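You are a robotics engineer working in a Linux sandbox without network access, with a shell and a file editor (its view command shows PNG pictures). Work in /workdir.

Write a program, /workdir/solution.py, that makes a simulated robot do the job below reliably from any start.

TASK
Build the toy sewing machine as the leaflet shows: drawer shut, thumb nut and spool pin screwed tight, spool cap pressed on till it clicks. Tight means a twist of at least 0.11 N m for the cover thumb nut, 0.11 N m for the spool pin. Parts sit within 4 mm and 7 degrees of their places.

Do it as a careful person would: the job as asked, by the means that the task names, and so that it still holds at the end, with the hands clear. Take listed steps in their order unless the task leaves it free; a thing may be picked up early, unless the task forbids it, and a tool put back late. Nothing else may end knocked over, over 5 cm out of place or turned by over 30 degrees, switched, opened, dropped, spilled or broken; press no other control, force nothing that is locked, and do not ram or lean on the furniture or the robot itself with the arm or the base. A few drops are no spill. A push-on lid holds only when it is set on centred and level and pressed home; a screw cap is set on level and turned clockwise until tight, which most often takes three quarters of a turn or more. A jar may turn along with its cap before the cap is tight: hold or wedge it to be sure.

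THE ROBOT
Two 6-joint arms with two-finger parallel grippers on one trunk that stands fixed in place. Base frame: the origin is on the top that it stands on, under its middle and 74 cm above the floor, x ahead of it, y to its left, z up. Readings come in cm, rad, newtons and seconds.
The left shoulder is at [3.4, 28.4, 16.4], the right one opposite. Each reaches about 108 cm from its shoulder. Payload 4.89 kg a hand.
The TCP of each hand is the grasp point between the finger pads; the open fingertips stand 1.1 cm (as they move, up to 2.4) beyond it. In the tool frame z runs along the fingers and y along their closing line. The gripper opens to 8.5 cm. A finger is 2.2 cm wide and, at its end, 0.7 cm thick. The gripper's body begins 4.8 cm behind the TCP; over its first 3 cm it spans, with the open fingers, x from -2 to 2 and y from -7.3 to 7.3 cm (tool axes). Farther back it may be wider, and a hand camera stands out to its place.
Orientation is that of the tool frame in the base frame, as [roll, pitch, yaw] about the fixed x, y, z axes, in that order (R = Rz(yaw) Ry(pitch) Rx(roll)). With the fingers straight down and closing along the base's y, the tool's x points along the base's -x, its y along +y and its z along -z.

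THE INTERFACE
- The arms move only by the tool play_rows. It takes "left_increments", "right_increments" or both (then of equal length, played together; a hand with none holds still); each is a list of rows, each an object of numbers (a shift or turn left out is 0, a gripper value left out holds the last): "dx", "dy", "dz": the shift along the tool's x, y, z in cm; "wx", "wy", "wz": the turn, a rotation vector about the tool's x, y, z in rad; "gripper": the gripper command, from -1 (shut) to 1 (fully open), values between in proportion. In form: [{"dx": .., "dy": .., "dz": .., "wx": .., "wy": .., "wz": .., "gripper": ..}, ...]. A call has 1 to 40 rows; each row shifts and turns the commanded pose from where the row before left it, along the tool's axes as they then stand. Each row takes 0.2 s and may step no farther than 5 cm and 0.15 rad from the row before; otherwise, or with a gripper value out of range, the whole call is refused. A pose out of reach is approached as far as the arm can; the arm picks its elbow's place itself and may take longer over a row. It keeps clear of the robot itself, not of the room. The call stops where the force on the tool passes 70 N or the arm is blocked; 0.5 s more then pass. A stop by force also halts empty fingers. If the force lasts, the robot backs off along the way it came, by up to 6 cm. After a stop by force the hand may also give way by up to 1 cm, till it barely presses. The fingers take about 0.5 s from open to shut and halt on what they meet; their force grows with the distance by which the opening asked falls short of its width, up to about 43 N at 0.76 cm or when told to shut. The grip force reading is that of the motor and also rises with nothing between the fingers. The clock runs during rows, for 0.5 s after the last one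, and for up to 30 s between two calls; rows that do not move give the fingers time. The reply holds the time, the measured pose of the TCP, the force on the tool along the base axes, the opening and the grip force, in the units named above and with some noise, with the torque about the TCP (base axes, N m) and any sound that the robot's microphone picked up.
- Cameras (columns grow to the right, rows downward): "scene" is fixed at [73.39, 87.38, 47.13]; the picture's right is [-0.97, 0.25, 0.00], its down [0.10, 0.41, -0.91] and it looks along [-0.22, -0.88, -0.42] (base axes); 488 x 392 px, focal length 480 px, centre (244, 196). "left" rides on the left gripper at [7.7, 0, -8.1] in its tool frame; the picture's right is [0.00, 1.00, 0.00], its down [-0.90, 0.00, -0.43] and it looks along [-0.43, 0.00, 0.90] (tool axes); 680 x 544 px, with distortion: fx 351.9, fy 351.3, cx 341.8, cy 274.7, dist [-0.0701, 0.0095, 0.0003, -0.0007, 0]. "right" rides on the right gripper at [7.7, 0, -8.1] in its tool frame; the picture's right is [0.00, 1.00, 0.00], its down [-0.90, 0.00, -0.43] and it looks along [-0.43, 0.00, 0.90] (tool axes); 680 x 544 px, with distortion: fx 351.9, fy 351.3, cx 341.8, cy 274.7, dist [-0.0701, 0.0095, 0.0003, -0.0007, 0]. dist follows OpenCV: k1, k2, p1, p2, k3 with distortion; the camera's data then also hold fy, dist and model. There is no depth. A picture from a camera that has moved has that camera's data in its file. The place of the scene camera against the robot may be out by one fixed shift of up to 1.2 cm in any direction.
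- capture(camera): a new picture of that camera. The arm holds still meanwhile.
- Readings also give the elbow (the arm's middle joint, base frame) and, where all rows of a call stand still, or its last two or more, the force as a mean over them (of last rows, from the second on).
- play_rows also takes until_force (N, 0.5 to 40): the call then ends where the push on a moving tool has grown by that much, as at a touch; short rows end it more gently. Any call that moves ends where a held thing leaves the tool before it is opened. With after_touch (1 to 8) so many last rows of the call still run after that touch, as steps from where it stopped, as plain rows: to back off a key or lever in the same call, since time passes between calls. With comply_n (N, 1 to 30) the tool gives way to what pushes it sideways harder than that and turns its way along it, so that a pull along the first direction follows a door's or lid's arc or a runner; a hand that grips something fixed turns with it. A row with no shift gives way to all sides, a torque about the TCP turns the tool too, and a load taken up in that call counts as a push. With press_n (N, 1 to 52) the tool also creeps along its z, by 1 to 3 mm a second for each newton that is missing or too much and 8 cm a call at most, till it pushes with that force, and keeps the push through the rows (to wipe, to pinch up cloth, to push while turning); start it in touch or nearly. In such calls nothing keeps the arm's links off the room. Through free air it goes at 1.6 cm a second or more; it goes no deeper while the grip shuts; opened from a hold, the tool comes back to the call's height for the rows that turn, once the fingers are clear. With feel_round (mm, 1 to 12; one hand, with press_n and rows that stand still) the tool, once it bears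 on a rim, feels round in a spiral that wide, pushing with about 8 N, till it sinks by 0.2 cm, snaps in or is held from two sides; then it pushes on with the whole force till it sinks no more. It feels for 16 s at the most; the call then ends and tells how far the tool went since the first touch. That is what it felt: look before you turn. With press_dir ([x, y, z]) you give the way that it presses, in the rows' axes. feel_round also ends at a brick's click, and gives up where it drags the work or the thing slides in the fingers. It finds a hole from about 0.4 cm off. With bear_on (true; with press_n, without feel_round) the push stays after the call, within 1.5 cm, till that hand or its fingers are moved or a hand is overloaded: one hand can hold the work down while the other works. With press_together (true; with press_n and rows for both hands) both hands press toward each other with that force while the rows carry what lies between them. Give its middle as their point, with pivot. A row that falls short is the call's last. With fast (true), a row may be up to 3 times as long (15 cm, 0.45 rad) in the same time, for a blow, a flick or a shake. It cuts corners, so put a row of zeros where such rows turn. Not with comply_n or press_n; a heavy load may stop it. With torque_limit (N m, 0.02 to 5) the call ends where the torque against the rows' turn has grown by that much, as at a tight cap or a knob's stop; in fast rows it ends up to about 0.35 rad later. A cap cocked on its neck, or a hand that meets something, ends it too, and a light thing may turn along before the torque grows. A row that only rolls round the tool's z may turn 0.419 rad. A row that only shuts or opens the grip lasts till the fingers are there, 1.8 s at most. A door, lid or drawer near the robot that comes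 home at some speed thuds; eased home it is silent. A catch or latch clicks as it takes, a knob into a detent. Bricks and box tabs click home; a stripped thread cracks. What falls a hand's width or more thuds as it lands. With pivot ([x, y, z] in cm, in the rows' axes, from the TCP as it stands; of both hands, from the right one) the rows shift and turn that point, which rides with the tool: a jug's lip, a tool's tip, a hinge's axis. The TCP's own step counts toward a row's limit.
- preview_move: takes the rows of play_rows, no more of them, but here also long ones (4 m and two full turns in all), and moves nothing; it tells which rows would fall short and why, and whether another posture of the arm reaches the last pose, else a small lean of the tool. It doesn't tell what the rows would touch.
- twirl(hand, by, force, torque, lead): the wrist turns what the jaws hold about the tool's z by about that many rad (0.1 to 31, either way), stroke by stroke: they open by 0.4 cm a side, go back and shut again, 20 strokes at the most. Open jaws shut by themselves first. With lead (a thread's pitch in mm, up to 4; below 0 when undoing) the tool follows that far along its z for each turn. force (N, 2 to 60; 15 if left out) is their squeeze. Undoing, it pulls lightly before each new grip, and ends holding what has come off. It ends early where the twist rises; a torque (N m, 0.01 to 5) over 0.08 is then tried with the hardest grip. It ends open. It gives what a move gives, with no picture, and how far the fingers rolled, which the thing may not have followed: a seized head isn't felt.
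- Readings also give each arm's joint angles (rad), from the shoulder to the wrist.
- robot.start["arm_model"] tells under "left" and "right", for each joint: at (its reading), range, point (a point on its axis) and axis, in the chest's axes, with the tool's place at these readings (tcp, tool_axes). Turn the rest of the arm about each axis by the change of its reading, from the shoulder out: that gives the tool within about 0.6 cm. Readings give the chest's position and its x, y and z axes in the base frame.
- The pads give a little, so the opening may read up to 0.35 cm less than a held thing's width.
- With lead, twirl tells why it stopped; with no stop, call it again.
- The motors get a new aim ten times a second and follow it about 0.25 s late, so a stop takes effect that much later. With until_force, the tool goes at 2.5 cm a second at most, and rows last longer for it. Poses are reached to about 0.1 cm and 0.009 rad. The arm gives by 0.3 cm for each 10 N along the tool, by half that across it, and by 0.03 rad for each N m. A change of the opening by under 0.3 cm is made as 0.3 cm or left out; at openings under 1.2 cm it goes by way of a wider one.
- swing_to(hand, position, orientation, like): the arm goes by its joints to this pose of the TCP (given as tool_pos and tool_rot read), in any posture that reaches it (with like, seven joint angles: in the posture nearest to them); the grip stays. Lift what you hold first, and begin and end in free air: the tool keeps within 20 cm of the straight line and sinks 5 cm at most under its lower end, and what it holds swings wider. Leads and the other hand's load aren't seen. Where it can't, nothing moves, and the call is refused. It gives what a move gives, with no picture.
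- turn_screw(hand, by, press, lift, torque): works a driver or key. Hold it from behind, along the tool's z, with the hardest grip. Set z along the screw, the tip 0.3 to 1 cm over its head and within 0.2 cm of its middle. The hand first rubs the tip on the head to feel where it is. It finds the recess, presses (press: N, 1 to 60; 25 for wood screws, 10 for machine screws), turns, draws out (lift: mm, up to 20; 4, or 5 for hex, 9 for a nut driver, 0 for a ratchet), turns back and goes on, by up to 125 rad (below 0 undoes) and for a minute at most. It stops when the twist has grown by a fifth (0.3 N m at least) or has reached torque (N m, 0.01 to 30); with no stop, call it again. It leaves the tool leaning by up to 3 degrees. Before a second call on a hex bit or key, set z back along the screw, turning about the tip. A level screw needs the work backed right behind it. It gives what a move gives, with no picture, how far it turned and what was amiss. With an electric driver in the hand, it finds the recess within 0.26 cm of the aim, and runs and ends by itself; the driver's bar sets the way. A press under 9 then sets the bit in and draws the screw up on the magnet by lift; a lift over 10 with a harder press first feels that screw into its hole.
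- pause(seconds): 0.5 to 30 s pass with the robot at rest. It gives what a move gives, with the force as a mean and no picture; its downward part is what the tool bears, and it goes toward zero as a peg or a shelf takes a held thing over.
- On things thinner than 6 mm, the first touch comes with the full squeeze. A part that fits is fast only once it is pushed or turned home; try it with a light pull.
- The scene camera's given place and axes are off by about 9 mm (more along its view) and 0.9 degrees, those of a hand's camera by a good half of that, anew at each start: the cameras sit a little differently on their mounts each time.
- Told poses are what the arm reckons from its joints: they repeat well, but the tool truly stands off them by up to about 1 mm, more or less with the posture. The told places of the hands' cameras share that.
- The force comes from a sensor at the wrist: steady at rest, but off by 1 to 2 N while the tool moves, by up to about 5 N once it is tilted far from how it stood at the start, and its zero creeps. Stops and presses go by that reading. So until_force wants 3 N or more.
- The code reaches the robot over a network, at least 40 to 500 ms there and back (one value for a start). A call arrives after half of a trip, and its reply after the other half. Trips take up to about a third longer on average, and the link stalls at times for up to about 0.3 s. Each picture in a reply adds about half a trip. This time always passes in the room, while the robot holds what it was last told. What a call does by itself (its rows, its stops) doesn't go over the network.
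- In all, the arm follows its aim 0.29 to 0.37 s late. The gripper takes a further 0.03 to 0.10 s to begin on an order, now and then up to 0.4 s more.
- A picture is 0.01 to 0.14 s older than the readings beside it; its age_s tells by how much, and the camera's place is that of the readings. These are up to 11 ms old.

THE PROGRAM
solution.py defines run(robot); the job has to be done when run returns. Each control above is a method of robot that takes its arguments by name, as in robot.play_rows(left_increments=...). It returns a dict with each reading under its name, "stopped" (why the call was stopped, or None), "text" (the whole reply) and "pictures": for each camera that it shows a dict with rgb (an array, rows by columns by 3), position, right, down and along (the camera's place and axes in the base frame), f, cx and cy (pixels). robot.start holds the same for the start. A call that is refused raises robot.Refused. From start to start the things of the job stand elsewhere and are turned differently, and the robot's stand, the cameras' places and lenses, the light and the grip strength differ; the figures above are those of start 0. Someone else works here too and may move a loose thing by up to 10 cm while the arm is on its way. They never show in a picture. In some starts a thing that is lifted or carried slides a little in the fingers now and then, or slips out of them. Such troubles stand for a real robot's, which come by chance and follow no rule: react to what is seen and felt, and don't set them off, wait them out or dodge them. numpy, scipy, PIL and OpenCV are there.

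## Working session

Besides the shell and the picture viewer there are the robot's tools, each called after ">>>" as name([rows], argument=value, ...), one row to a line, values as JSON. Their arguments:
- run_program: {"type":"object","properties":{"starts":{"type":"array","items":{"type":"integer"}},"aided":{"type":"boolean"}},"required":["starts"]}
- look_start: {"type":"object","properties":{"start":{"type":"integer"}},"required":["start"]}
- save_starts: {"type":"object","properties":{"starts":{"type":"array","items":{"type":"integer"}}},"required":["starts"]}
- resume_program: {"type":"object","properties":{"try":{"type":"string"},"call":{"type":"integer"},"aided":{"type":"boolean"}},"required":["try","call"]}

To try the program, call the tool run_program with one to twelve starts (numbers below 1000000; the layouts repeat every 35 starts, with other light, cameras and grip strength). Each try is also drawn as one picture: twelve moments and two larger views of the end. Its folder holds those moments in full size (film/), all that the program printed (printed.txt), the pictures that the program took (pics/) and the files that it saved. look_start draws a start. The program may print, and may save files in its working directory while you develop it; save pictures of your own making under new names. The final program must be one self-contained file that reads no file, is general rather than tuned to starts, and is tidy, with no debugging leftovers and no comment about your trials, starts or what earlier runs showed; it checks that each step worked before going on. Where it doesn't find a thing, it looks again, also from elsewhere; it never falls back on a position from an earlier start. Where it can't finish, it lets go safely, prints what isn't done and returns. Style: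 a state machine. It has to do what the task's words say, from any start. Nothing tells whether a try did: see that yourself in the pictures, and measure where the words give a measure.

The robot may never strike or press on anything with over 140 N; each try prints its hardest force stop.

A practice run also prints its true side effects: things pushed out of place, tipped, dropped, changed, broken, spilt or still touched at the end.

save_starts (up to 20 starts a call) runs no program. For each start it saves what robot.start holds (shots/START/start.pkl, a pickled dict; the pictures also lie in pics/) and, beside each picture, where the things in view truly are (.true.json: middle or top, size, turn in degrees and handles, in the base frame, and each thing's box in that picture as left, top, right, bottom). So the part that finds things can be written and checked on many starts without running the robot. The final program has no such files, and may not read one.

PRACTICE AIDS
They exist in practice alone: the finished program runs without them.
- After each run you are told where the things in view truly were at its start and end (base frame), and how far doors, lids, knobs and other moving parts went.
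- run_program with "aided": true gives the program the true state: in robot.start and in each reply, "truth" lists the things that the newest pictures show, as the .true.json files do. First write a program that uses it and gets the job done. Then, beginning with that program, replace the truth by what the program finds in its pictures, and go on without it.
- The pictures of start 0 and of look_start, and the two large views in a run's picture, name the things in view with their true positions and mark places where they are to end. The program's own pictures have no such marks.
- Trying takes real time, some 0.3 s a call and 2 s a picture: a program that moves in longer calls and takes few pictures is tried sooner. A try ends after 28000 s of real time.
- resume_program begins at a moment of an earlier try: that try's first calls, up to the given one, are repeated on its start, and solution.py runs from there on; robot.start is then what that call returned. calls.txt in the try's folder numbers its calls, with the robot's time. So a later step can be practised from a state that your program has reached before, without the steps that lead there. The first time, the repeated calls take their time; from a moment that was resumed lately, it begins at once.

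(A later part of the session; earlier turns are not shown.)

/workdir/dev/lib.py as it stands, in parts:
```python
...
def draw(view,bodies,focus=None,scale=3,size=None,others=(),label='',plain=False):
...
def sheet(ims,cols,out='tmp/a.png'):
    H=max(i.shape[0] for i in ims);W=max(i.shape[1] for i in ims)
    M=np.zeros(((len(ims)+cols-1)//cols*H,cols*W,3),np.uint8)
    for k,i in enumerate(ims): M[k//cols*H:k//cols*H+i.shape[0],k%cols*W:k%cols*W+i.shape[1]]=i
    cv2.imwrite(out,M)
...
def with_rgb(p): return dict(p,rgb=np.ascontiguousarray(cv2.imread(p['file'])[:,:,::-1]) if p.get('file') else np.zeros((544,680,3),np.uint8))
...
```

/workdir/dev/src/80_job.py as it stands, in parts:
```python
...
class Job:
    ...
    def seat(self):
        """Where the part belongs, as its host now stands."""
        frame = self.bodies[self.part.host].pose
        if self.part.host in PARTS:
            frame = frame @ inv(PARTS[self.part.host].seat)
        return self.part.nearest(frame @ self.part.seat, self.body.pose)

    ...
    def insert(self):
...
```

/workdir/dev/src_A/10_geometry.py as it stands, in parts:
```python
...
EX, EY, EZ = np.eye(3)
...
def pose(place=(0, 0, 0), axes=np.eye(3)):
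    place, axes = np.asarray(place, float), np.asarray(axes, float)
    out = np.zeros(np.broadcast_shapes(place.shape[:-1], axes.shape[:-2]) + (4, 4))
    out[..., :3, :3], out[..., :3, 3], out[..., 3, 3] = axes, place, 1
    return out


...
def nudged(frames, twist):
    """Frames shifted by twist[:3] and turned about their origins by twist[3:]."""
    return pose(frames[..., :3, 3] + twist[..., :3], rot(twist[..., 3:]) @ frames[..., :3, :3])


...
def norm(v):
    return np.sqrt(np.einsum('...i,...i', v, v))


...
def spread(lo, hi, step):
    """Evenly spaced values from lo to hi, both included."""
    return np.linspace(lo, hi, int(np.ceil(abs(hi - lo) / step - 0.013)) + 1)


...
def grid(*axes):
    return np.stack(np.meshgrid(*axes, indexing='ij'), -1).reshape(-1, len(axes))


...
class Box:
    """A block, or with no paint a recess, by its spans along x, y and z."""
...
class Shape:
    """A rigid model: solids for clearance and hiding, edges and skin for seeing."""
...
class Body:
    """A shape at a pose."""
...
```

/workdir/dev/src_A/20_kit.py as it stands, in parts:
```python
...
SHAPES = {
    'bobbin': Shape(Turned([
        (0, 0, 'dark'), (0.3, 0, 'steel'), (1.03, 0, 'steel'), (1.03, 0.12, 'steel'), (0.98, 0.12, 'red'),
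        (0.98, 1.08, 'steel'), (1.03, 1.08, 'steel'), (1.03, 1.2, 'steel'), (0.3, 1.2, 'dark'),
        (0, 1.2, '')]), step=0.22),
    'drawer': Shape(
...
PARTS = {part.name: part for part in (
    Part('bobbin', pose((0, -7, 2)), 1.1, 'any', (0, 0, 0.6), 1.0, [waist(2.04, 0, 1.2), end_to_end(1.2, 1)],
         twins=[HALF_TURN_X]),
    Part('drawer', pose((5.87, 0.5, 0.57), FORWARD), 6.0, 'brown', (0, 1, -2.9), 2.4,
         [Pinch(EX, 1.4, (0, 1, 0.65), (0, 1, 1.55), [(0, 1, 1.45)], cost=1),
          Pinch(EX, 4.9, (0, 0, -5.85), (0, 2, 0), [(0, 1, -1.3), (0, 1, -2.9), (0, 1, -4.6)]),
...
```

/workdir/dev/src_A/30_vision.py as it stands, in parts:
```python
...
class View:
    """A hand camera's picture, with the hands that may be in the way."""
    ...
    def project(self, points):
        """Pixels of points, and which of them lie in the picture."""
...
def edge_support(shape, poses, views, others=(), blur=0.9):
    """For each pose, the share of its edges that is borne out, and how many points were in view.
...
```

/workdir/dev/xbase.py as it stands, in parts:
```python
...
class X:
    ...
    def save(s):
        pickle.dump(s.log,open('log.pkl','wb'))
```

```bash
cd /workdir && cat tmp/t81.py; echo ------; cat tmp/t83.py
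```

```text
import sys;sys.path.insert(0,'dev')
from lib import *
N=['drawer','plate','thimble','pincushion','pillar','knob','arm','shaft','cover','needle bar','presser bar','spool','nut','pin','cap']
D={
24:"48.7 5.9 2.6 45.2 -1.8 4.9 49.3 5.8 5.5 40.9 5.6 5.9 44.8 12.2 8.3 46.9 12.3 8.2 45.0 5.1 12.9 45.7 9.4 13.2 45.0 7.8 14.7 45.9 -2.9 11.8 44.5 -0.7 11.1 43.8 11.2 19.8 44.0 4.7 16.1 43.8 11.2 19.1 43.8 11.2 22.7|92 -89 92 92 92 92 92",
25:"48.8 5.9 2.6 45.3 -1.8 4.9 49.3 5.9 5.5 40.9 5.6 5.9 44.8 12.2 8.3 46.9 12.3 8.2 45.0 5.1 12.9 45.7 9.4 13.2 45.0 7.8 14.7 45.9 -2.9 11.8 44.5 -0.7 11.1 43.9 11.2 19.8 44.1 4.7 16.1 43.8 11.2 19.1 43.8 11.2 22.8|92 -88 92 90 92 91 92",
26:"48.8 -3.8 2.6 45.5 -11.6 4.9 49.3 -3.8 5.5 41.0 -4.3 5.9 44.7 2.4 8.3 46.8 2.5 8.2 45.1 -4.7 12.9 45.7 -0.4 13.2 45.0 -2.0 14.7 46.2 -12.7 11.8 44.6 -10.4 11.1 43.8 1.4 19.8 44.1 -5.1 16.1 43.8 1.4 19.1 43.8 1.4 22.8|93 -87 94 95 93 93 93",
27:"48.3 -3.8 2.6 45.1 -11.6 4.9 48.8 -3.8 5.5 40.5 -4.3 5.9 44.1 2.4 8.3 46.2 2.5 8.2 44.6 -4.7 12.9 45.2 -0.4 13.2 44.4 -2.0 14.7 45.7 -12.7 11.8 44.2 -10.5 11.1 43.2 1.4 19.8 43.6 -5.1 16.1 43.2 1.4 19.1 43.2 1.4 22.8|94 -86 94 90 94 94 94",
28:"48.8 -4.0 2.6 45.7 -11.8 4.9 49.3 -3.9 5.5 41.0 -4.6 5.9 44.6 2.2 8.3 46.7 2.4 8.2 45.1 -4.9 12.9 45.6 -0.6 13.2 44.9 -2.2 14.7 46.4 -12.9 11.8 44.9 -10.7 11.1 43.6 1.1 19.8 44.2 -5.3 16.1 43.6 1.1 19.1 43.6 1.1 22.8|95 -85 95 96 94 94 94",
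29:"49.2 -4.3 2.6 45.4 -11.7 4.9 49.7 -4.3 5.5 41.4 -4.3 5.9 45.5 2.2 8.3 47.6 2.3 8.2 45.5 -4.9 12.9 46.3 -0.6 13.2 45.5 -2.2 14.7 46.1 -12.9 11.8 44.8 -10.6 11.1 44.5 1.2 19.8 44.5 -5.3 16.1 44.5 1.3 19.1 44.5 1.2 22.8|90 -90 91 92 90 90 90",
30:"49.0 -4.4 2.6 45.4 -11.9 4.9 49.5 -4.3 5.5 41.2 -4.5 5.9 45.3 2.1 8.3 47.3 2.1 8.2 45.3 -5.1 12.9 46.1 -0.8 13.2 45.3 -2.4 14.7 46.0 -13.1 11.8 44.6 -10.9 11.1 44.3 1.0 19.8 44.3 -5.5 16.1 44.2 1.1 19.1 44.2 1.1 22.8|90 90 91 90 90 90 90",
31:"48.6 6.1 2.6 45.1 -1.6 4.9 49.1 6.1 5.5 40.8 5.8 5.9 44.7 12.4 8.3 46.8 12.5 8.2 44.9 5.3 12.9 45.6 9.6 13.2 44.8 8.0 14.7 45.8 -2.7 11.8 44.3 -0.5 11.1 43.7 11.4 19.8 43.9 4.9 16.1 43.7 11.4 19.1 43.7 11.4 22.8|92 -88 92 91 91 91 91",
32:"48.7 6.5 2.6 46.3 -1.5 4.9 49.2 6.6 5.5 41.0 5.2 5.9 43.8 12.3 8.3 45.9 12.7 8.2 45.1 5.3 12.9 45.2 9.6 13.2 44.6 7.9 14.7 47.2 -2.6 11.8 45.3 -0.5 11.1 43.0 11.1 19.8 44.2 4.7 16.1 43.0 11.1 19.1 43.0 11.1 22.8|100 100 100 99 100 100 100",
33:"48.7 6.2 2.6 45.6 -1.5 4.9 49.3 6.3 5.5 40.9 5.6 5.9 44.4 12.4 8.3 46.6 12.6 8.2 45.0 5.3 12.9 45.5 9.6 13.2 44.8 8.0 14.7 46.4 -2.7 11.8 44.8 -0.5 11.1 43.5 11.3 19.8 44.1 4.8 16.1 43.5 11.3 19.1 43.5 11.3 22.8|95 -85 95 95 95 95 95",
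34:"48.9 5.9 2.6 45.1 -1.7 4.9 49.4 5.9 5.5 41.0 5.8 5.9 45.2 12.3 8.3 47.3 12.4 8.2 45.1 5.2 12.9 45.9 9.5 13.2 45.1 7.9 14.7 45.7 -2.9 11.8 44.3 -0.5 11.1 44.2 11.3 19.8 44.1 4.9 16.1 44.1 11.3 19.1 44.1 11.3 22.8|90 90 90 -89 89 89 89"}
M=np.array([Body(PARTS[n].shape,PARTS[n].seat).centre for n in N])
ims=[]
for s,t in D.items():
    P=np.array(t.split('|')[0].split(),float).reshape(-1,3);Y=np.array(t.split('|')[1].split(),float)
    k=[1,2,3,4]
    a,b=(X[k,:2]-X[k,:2].mean(0) for X in (M,P));yaw=np.angle(np.sum((b@[1,1j])*np.conj(a@[1,1j])))
    B=pose(axes=rot(yaw*EZ));B[:3,3]=(P-put(B,M))[k].mean(0)*[1,1,0]+EZ
    e=norm(P-put(B,M));dy=np.abs((Y-90-np.degrees(yaw)+90)%180-90)
    print(s,'base',B[:2,3].round(1),round(np.degrees(yaw),1),'worst miss',N[e.argmax()],round(10*e.max(),1),'mm; worst turn',dy.max().round(1))
    run=glob.glob(f'runs/04[56]_start{s}')[0];y0=5 if B[1,3]>0 else -5
    F=sorted([f for f in glob.glob(run+'/pics/*.png') if 'scene' not in f],key=lambda f:int(os.path.basename(f).split('_')[0]))
    got=[]
    for f in F[20:130]:
        p=json.load(open(f[:-3]+'json'));seat=B@PARTS['bobbin'].seat
        if norm(np.array(p['position'])-seat[:3,3])>26: continue
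        v=View(with_rgb(dict(p,file=f)),np.zeros(6),np.ones(3,np.float32),[])
        if not v.project(seat[None,:3,3])[1][0]: continue
        px=v.project(seat[None,:3,3]+.6*EZ)[0][0].astype(int);r=int(1.8*352/norm(np.array(p['position'])-seat[:3,3]))
        c=v.rgb[max(px[1]-r,0):px[1]+r,max(px[0]-r,0):px[0]+r].astype(float)+8
        red=((c[...,0]>1.9*c[...,1])&(c[...,1]<1.35*c[...,2])&(c[...,0]>50)).mean()
        if r<px[0]<680-r and r<px[1]<544-r and red<0.3: got.append((red,f,v))
    red,f,v=max(got,key=lambda g:g[0])
    big=Body(Shape(Box((-3,3),(-3,3),(0,1),'wood'),step=2),seat)
    ims.append(draw(v,[],big,size=300,label=f'{s} {os.path.basename(f)}'))
sheet(ims,4)
------
import sys;sys.path.insert(0,'dev')
from lib import *
N=['drawer','plate','thimble','pincushion','pillar','knob','arm','shaft','cover','needle bar','presser bar','spool','nut','pin','cap']
D={
24:"48.7 5.9 2.6 45.2 -1.8 4.9 49.3 5.8 5.5 40.9 5.6 5.9 44.8 12.2 8.3 46.9 12.3 8.2 45.0 5.1 12.9 45.7 9.4 13.2 45.0 7.8 14.7 45.9 -2.9 11.8 44.5 -0.7 11.1 43.8 11.2 19.8 44.0 4.7 16.1 43.8 11.2 19.1 43.8 11.2 22.7|92 -89 92 92 92 92 92",
25:"48.8 5.9 2.6 45.3 -1.8 4.9 49.3 5.9 5.5 40.9 5.6 5.9 44.8 12.2 8.3 46.9 12.3 8.2 45.0 5.1 12.9 45.7 9.4 13.2 45.0 7.8 14.7 45.9 -2.9 11.8 44.5 -0.7 11.1 43.9 11.2 19.8 44.1 4.7 16.1 43.8 11.2 19.1 43.8 11.2 22.8|92 -88 92 90 92 91 92",
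26:"48.8 -3.8 2.6 45.5 -11.6 4.9 49.3 -3.8 5.5 41.0 -4.3 5.9 44.7 2.4 8.3 46.8 2.5 8.2 45.1 -4.7 12.9 45.7 -0.4 13.2 45.0 -2.0 14.7 46.2 -12.7 11.8 44.6 -10.4 11.1 43.8 1.4 19.8 44.1 -5.1 16.1 43.8 1.4 19.1 43.8 1.4 22.8|93 -87 94 95 93 93 93",
27:"48.3 -3.8 2.6 45.1 -11.6 4.9 48.8 -3.8 5.5 40.5 -4.3 5.9 44.1 2.4 8.3 46.2 2.5 8.2 44.6 -4.7 12.9 45.2 -0.4 13.2 44.4 -2.0 14.7 45.7 -12.7 11.8 44.2 -10.5 11.1 43.2 1.4 19.8 43.6 -5.1 16.1 43.2 1.4 19.1 43.2 1.4 22.8|94 -86 94 90 94 94 94",
28:"48.8 -4.0 2.6 45.7 -11.8 4.9 49.3 -3.9 5.5 41.0 -4.6 5.9 44.6 2.2 8.3 46.7 2.4 8.2 45.1 -4.9 12.9 45.6 -0.6 13.2 44.9 -2.2 14.7 46.4 -12.9 11.8 44.9 -10.7 11.1 43.6 1.1 19.8 44.2 -5.3 16.1 43.6 1.1 19.1 43.6 1.1 22.8|95 -85 95 96 94 94 94",
29:"49.2 -4.3 2.6 45.4 -11.7 4.9 49.7 -4.3 5.5 41.4 -4.3 5.9 45.5 2.2 8.3 47.6 2.3 8.2 45.5 -4.9 12.9 46.3 -0.6 13.2 45.5 -2.2 14.7 46.1 -12.9 11.8 44.8 -10.6 11.1 44.5 1.2 19.8 44.5 -5.3 16.1 44.5 1.3 19.1 44.5 1.2 22.8|90 -90 91 92 90 90 90",
30:"49.0 -4.4 2.6 45.4 -11.9 4.9 49.5 -4.3 5.5 41.2 -4.5 5.9 45.3 2.1 8.3 47.3 2.1 8.2 45.3 -5.1 12.9 46.1 -0.8 13.2 45.3 -2.4 14.7 46.0 -13.1 11.8 44.6 -10.9 11.1 44.3 1.0 19.8 44.3 -5.5 16.1 44.2 1.1 19.1 44.2 1.1 22.8|90 90 91 90 90 90 90",
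31:"48.6 6.1 2.6 45.1 -1.6 4.9 49.1 6.1 5.5 40.8 5.8 5.9 44.7 12.4 8.3 46.8 12.5 8.2 44.9 5.3 12.9 45.6 9.6 13.2 44.8 8.0 14.7 45.8 -2.7 11.8 44.3 -0.5 11.1 43.7 11.4 19.8 43.9 4.9 16.1 43.7 11.4 19.1 43.7 11.4 22.8|92 -88 92 91 91 91 91",
32:"48.7 6.5 2.6 46.3 -1.5 4.9 49.2 6.6 5.5 41.0 5.2 5.9 43.8 12.3 8.3 45.9 12.7 8.2 45.1 5.3 12.9 45.2 9.6 13.2 44.6 7.9 14.7 47.2 -2.6 11.8 45.3 -0.5 11.1 43.0 11.1 19.8 44.2 4.7 16.1 43.0 11.1 19.1 43.0 11.1 22.8|100 100 100 99 100 100 100",
33:"48.7 6.2 2.6 45.6 -1.5 4.9 49.3 6.3 5.5 40.9 5.6 5.9 44.4 12.4 8.3 46.6 12.6 8.2 45.0 5.3 12.9 45.5 9.6 13.2 44.8 8.0 14.7 46.4 -2.7 11.8 44.8 -0.5 11.1 43.5 11.3 19.8 44.1 4.8 16.1 43.5 11.3 19.1 43.5 11.3 22.8|95 -85 95 95 95 95 95",
34:"48.9 5.9 2.6 45.1 -1.7 4.9 49.4 5.9 5.5 41.0 5.8 5.9 45.2 12.3 8.3 47.3 12.4 8.2 45.1 5.2 12.9 45.9 9.5 13.2 45.1 7.9 14.7 45.7 -2.9 11.8 44.3 -0.5 11.1 44.2 11.3 19.8 44.1 4.9 16.1 44.1 11.3 19.1 44.1 11.3 22.8|90 90 90 -89 89 89 89"}
M=np.array([Body(PARTS[n].shape,PARTS[n].seat).centre for n in N])
ims=[]
for s,t in D.items():
    P=np.array(t.split('|')[0].split(),float).reshape(-1,3);Y=np.array(t.split('|')[1].split(),float)
    k=[1,2,3,4]
    a,b=(X[k,:2]-X[k,:2].mean(0) for X in (M,P));yaw=np.angle(np.sum((b@[1,1j])*np.conj(a@[1,1j])))
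    B=pose(axes=rot(yaw*EZ));B[:3,3]=(P-put(B,M))[k].mean(0)*[1,1,0]+EZ
    e=norm(P-put(B,M));dy=np.abs((Y-90-np.degrees(yaw)+90)%180-90)
    print(s,'base',B[:2,3].round(1),round(np.degrees(yaw),1),'worst miss',N[e.argmax()],round(10*e.max(),1),'mm; worst turn',dy.max().round(1))
    run=glob.glob(f'runs/04[56]_start{s}')[0];y0=5 if B[1,3]>0 else -5
    F=sorted([f for f in glob.glob(run+'/pics/*.png') if 'scene' not in f],key=lambda f:int(os.path.basename(f).split('_')[0]))
    after={25:91,26:121,28:102,31:102}.get(s);seat=B@PARTS['bobbin'].seat
    for f in [f for f in F if after and int(os.path.basename(f).split('_')[0])>after+6][:2]:
        v=View(with_rgb(dict(json.load(open(f[:-3]+'json')),file=f)),np.zeros(6),np.ones(3,np.float32),[])
        ims.append(draw(v,[],Body(Shape(Box((-3,3),(-3,3),(0,1),'wood'),step=2),seat),size=300,label=f'{s} {os.path.basename(f)}'))
sheet(ims,4)
```

```bash
cd /workdir && cat > tmp/bob52.py <<'EOF'
import sys;sys.path.insert(0,'dev')
from lib import *
BB={700:(39.9,5.2,1.8),701:(45.5,-9.1,7.1),702:(44.5,5.9,2.2),703:(45.3,-4.8,.2),704:(44.8,4.8,2.9),705:(45.3,-9.7,.8),706:(45.1,5.1,1.1),707:(44.9,5.7,-1.6),708:(44.2,.5,5.1),709:(44.5,5.5,9.1),710:(44.7,.5,7.8),711:(45.8,-9.4,2.1)}
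ims=[]
for s,(x,y,t) in BB.items():
    run=f'runs/052_start{s}'
    B=pose((5*round(x/5),5*round(y/5),1));seat=B@PARTS['bobbin'].seat
    F=sorted([f for f in glob.glob(run+'/pics/*.png') if 'scene' not in f],key=lambda f:int(os.path.basename(f).split('_')[0]))
    got=[]
    for f in F[24:70]:
        p=json.load(open(f[:-3]+'json'))
        if norm(np.array(p['position'])-seat[:3,3])>22: continue
        v=View(with_rgb(dict(p,file=f)),np.zeros(6),np.ones(3,np.float32),[])
        if not v.project(seat[None,:3,3])[1][0]: continue
        G=nudged(seat,grid(spread(-.9,.9,.1),spread(-.9,.9,.1),[0],[0],[0],[0]))
        sup,n=edge_support(SHAPES['bobbin'],G,[v],[],blur=2)
        px=v.project(seat[None,:3,3]+.6*EZ)[0][0].astype(int);r=int(1.8*352/norm(np.array(p['position'])-seat[:3,3]))
        c=v.rgb[max(px[1]-r,0):px[1]+r,max(px[0]-r,0):px[0]+r].astype(float)+8
        red=((c[...,0]>1.9*c[...,1])&(c[...,1]<1.35*c[...,2])&(c[...,0]>50)).mean()
        got.append((sup.max()*(0.003<red<0.3),f,v))
    sc,f,v=max(got,key=lambda g:g[0])
    ims.append(draw(v,[],Body(Shape(Box((-3,3),(-3,3),(0,1),'wood'),step=2),seat),size=300,label=f'{s} {os.path.basename(f)} {sc:.2f}'))
sheet(ims,4)
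EOF
python3 tmp/bob52.py; ls -la tmp/a.png; cp tmp/a.png tmp/bobbins52.png
python3 - <<'EOF'
from PIL import Image, ImageDraw
import glob
ims=[]
for s in range(700,712):
    f=sorted(glob.glob(f'/workdir/runs/052_start{s}/film/*.png'))[-1]
    im=Image.open(f).convert('RGB'); im=im.resize((480,int(480*im.height/im.width))); ImageDraw.Draw(im).text((5,5),str(s),fill=(255,255,0)); ims.append(im)
w,h=ims[0].size;S=Image.new('RGB',(4*w,3*h))
for i,im in enumerate(ims):S.paste(im,(i%4*w,i//4*h))
S.save('/workdir/tmp/ends52.png')
EOF
```

```text
-rw-r--r-- 1 agent agent 905063 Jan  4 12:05 tmp/a.png
```

View /workdir/tmp/bobbins52.png

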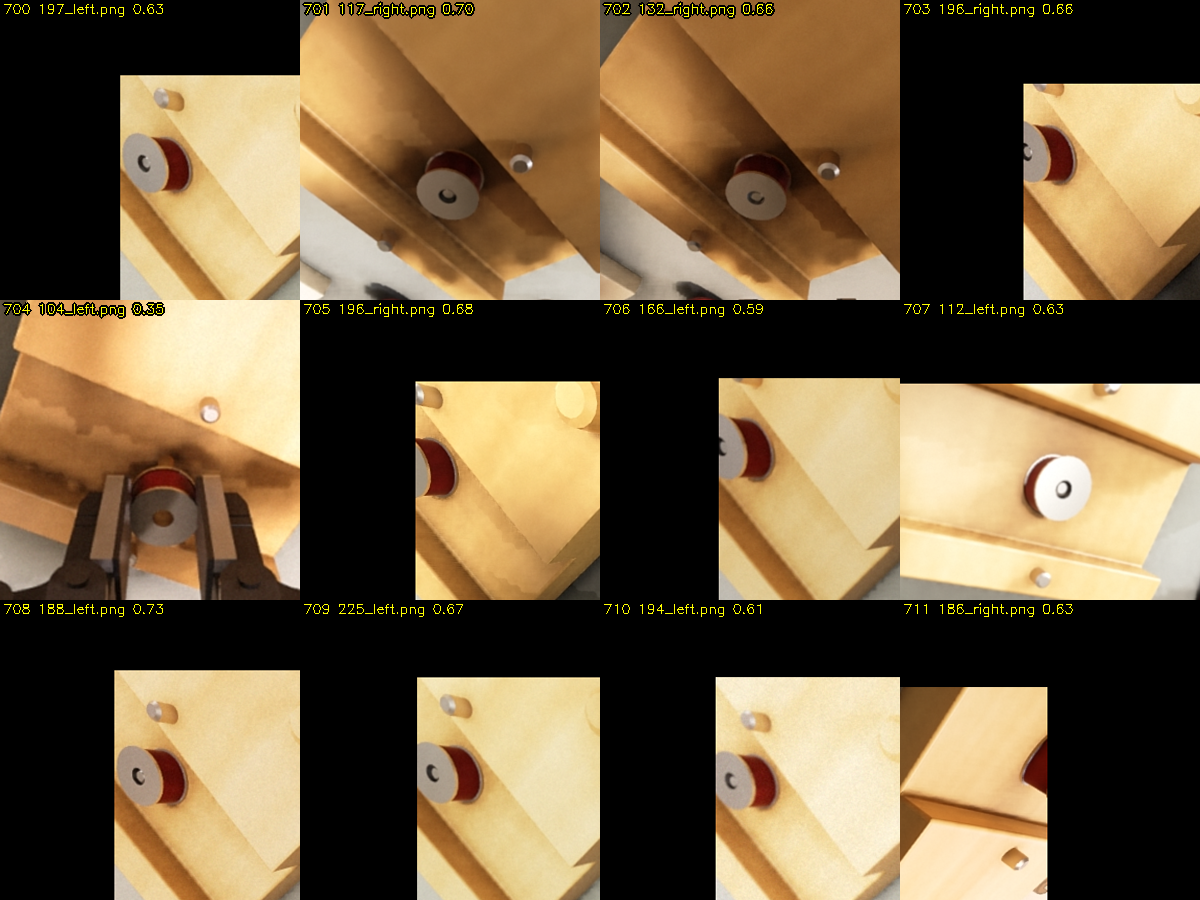

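View /workdir/tmp/ends52.png

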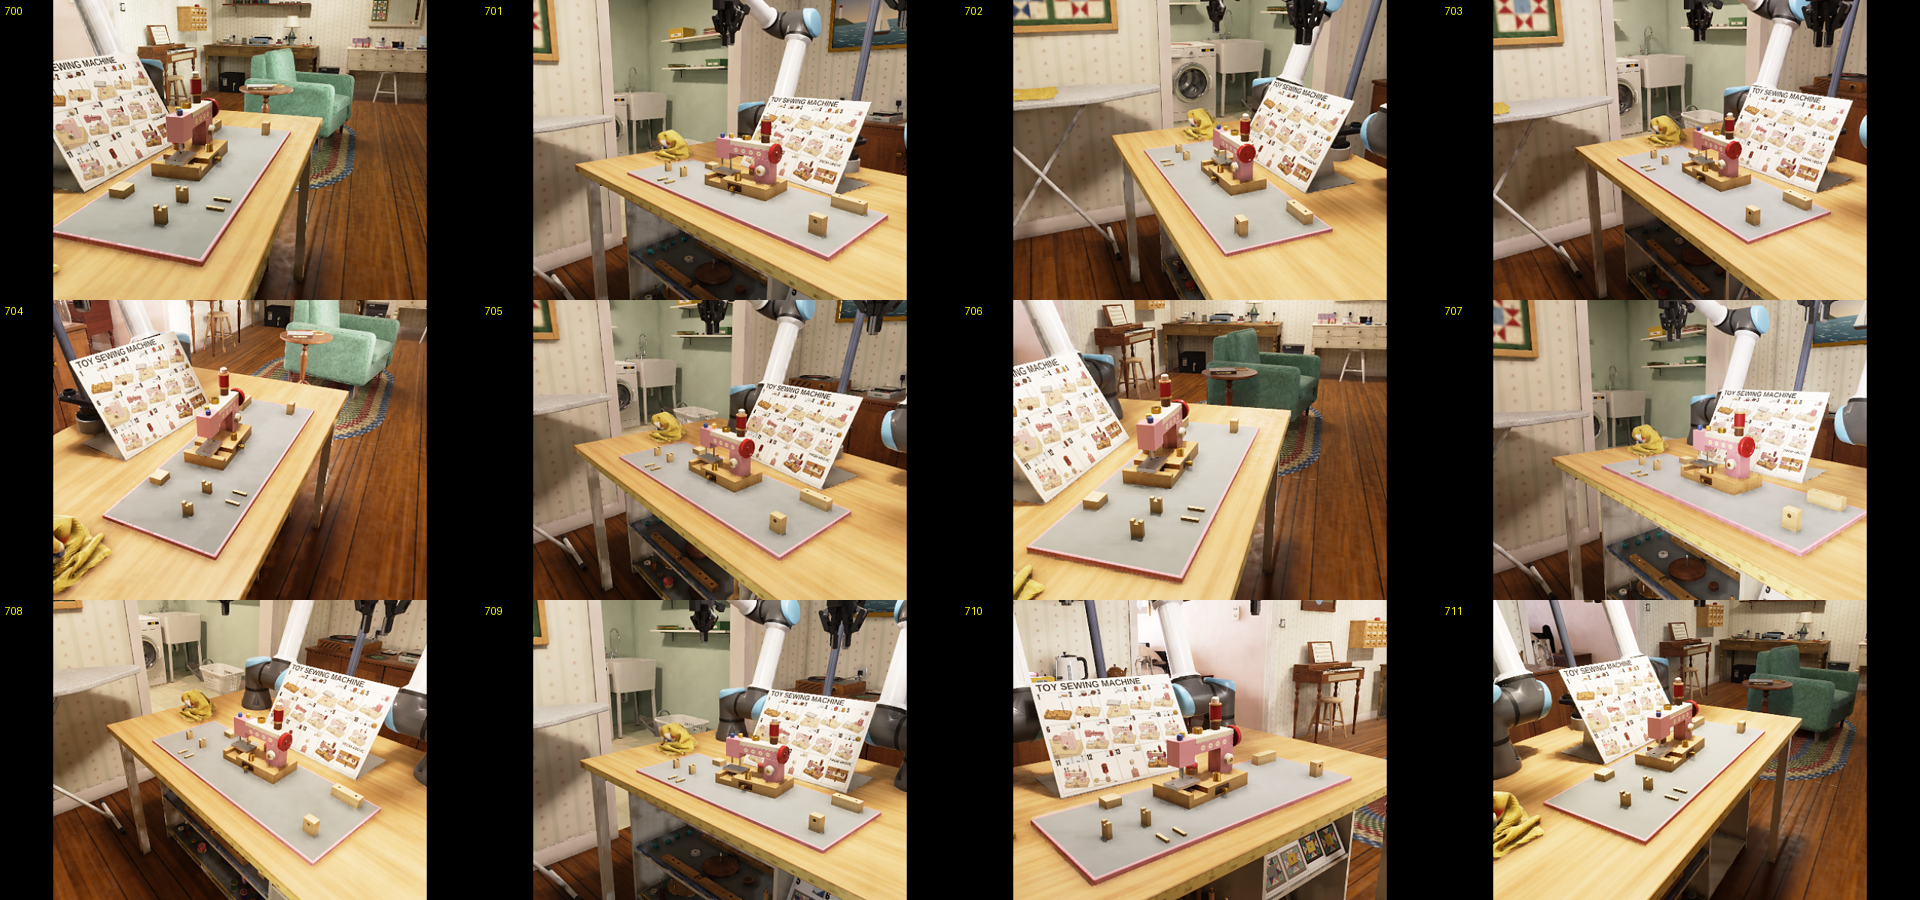

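```bash
cd /workdir && cat > tmp/bob52b.py <<'EOF'
import sys;sys.path.insert(0,'dev')
from lib import *
ims=[]
for s,(x,y) in {704:(45,5),705:(45,-10),711:(45,-10)}.items():
    run=f'runs/052_start{s}';seat=pose((x,y,1))@PARTS['bobbin'].seat
    F=sorted([f for f in glob.glob(run+'/pics/*.png') if 'scene' not in f],key=lambda f:int(os.path.basename(f).split('_')[0]))
    got=[]
    for f in F[24:75]:
        p=json.load(open(f[:-3]+'json'))
        if norm(np.array(p['position'])-seat[:3,3])>24: continue
        v=View(with_rgb(dict(p,file=f)),np.zeros(6),np.ones(3,np.float32),[])
        if not v.project(seat[None,:3,3])[1][0]: continue
        px=v.project(seat[None,:3,3]+.6*EZ)[0][0]
        if not(50<px[0]<630 and 50<px[1]<494): continue
        G=nudged(seat,grid(spread(-.9,.9,.1),spread(-.9,.9,.1),[0],[0],[0],[0]))
        got.append((edge_support(SHAPES['bobbin'],G,[v],[],blur=2)[0].max(),f,v))
    for sc,f,v in sorted(got,key=lambda g:-g[0])[:2]:
        ims.append(draw(v,[],Body(Shape(Box((-3,3),(-3,3),(0,1),'wood'),step=2),seat),size=260,label=f'{s} {os.path.basename(f)}'))
sheet(ims,6)
EOF
python3 tmp/bob52b.py; cp tmp/a.png tmp/bobbins52b.png; md5sum solution.py dev/final_B.py runs/052_start700/solution.py; grep -n -i "dbg\|open(\|pickle\|truth\|imread\|np.load" solution.py; grep -n "print(" solution.py
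```

```text
a911c754a6a8a7a129d6326734377443  solution.py
a911c754a6a8a7a129d6326734377443  dev/final_B.py
a911c754a6a8a7a129d6326734377443  runs/052_start700/solution.py
1951:                print(f'{self.part.name if self.part else "table"}: {trouble}')
2633:        print('Not done: ' + ', '.join(missing) if missing else 'The sewing machine is built.')
```

View /workdir/tmp/bobbins52b.png

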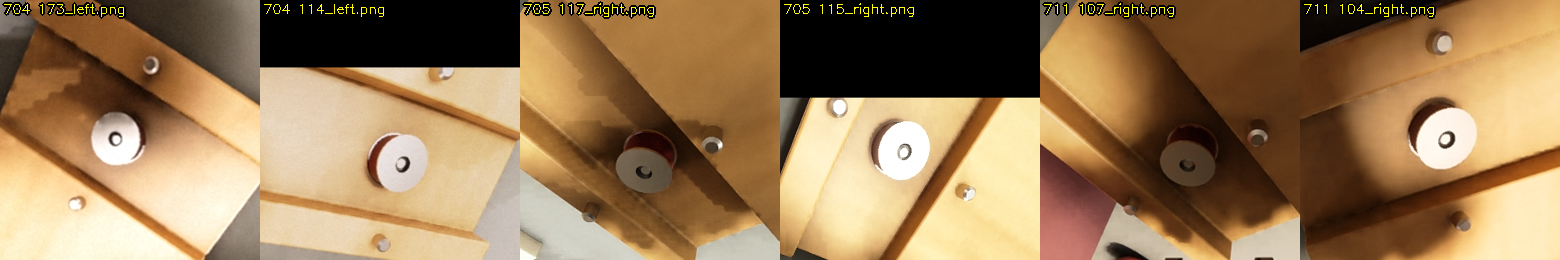

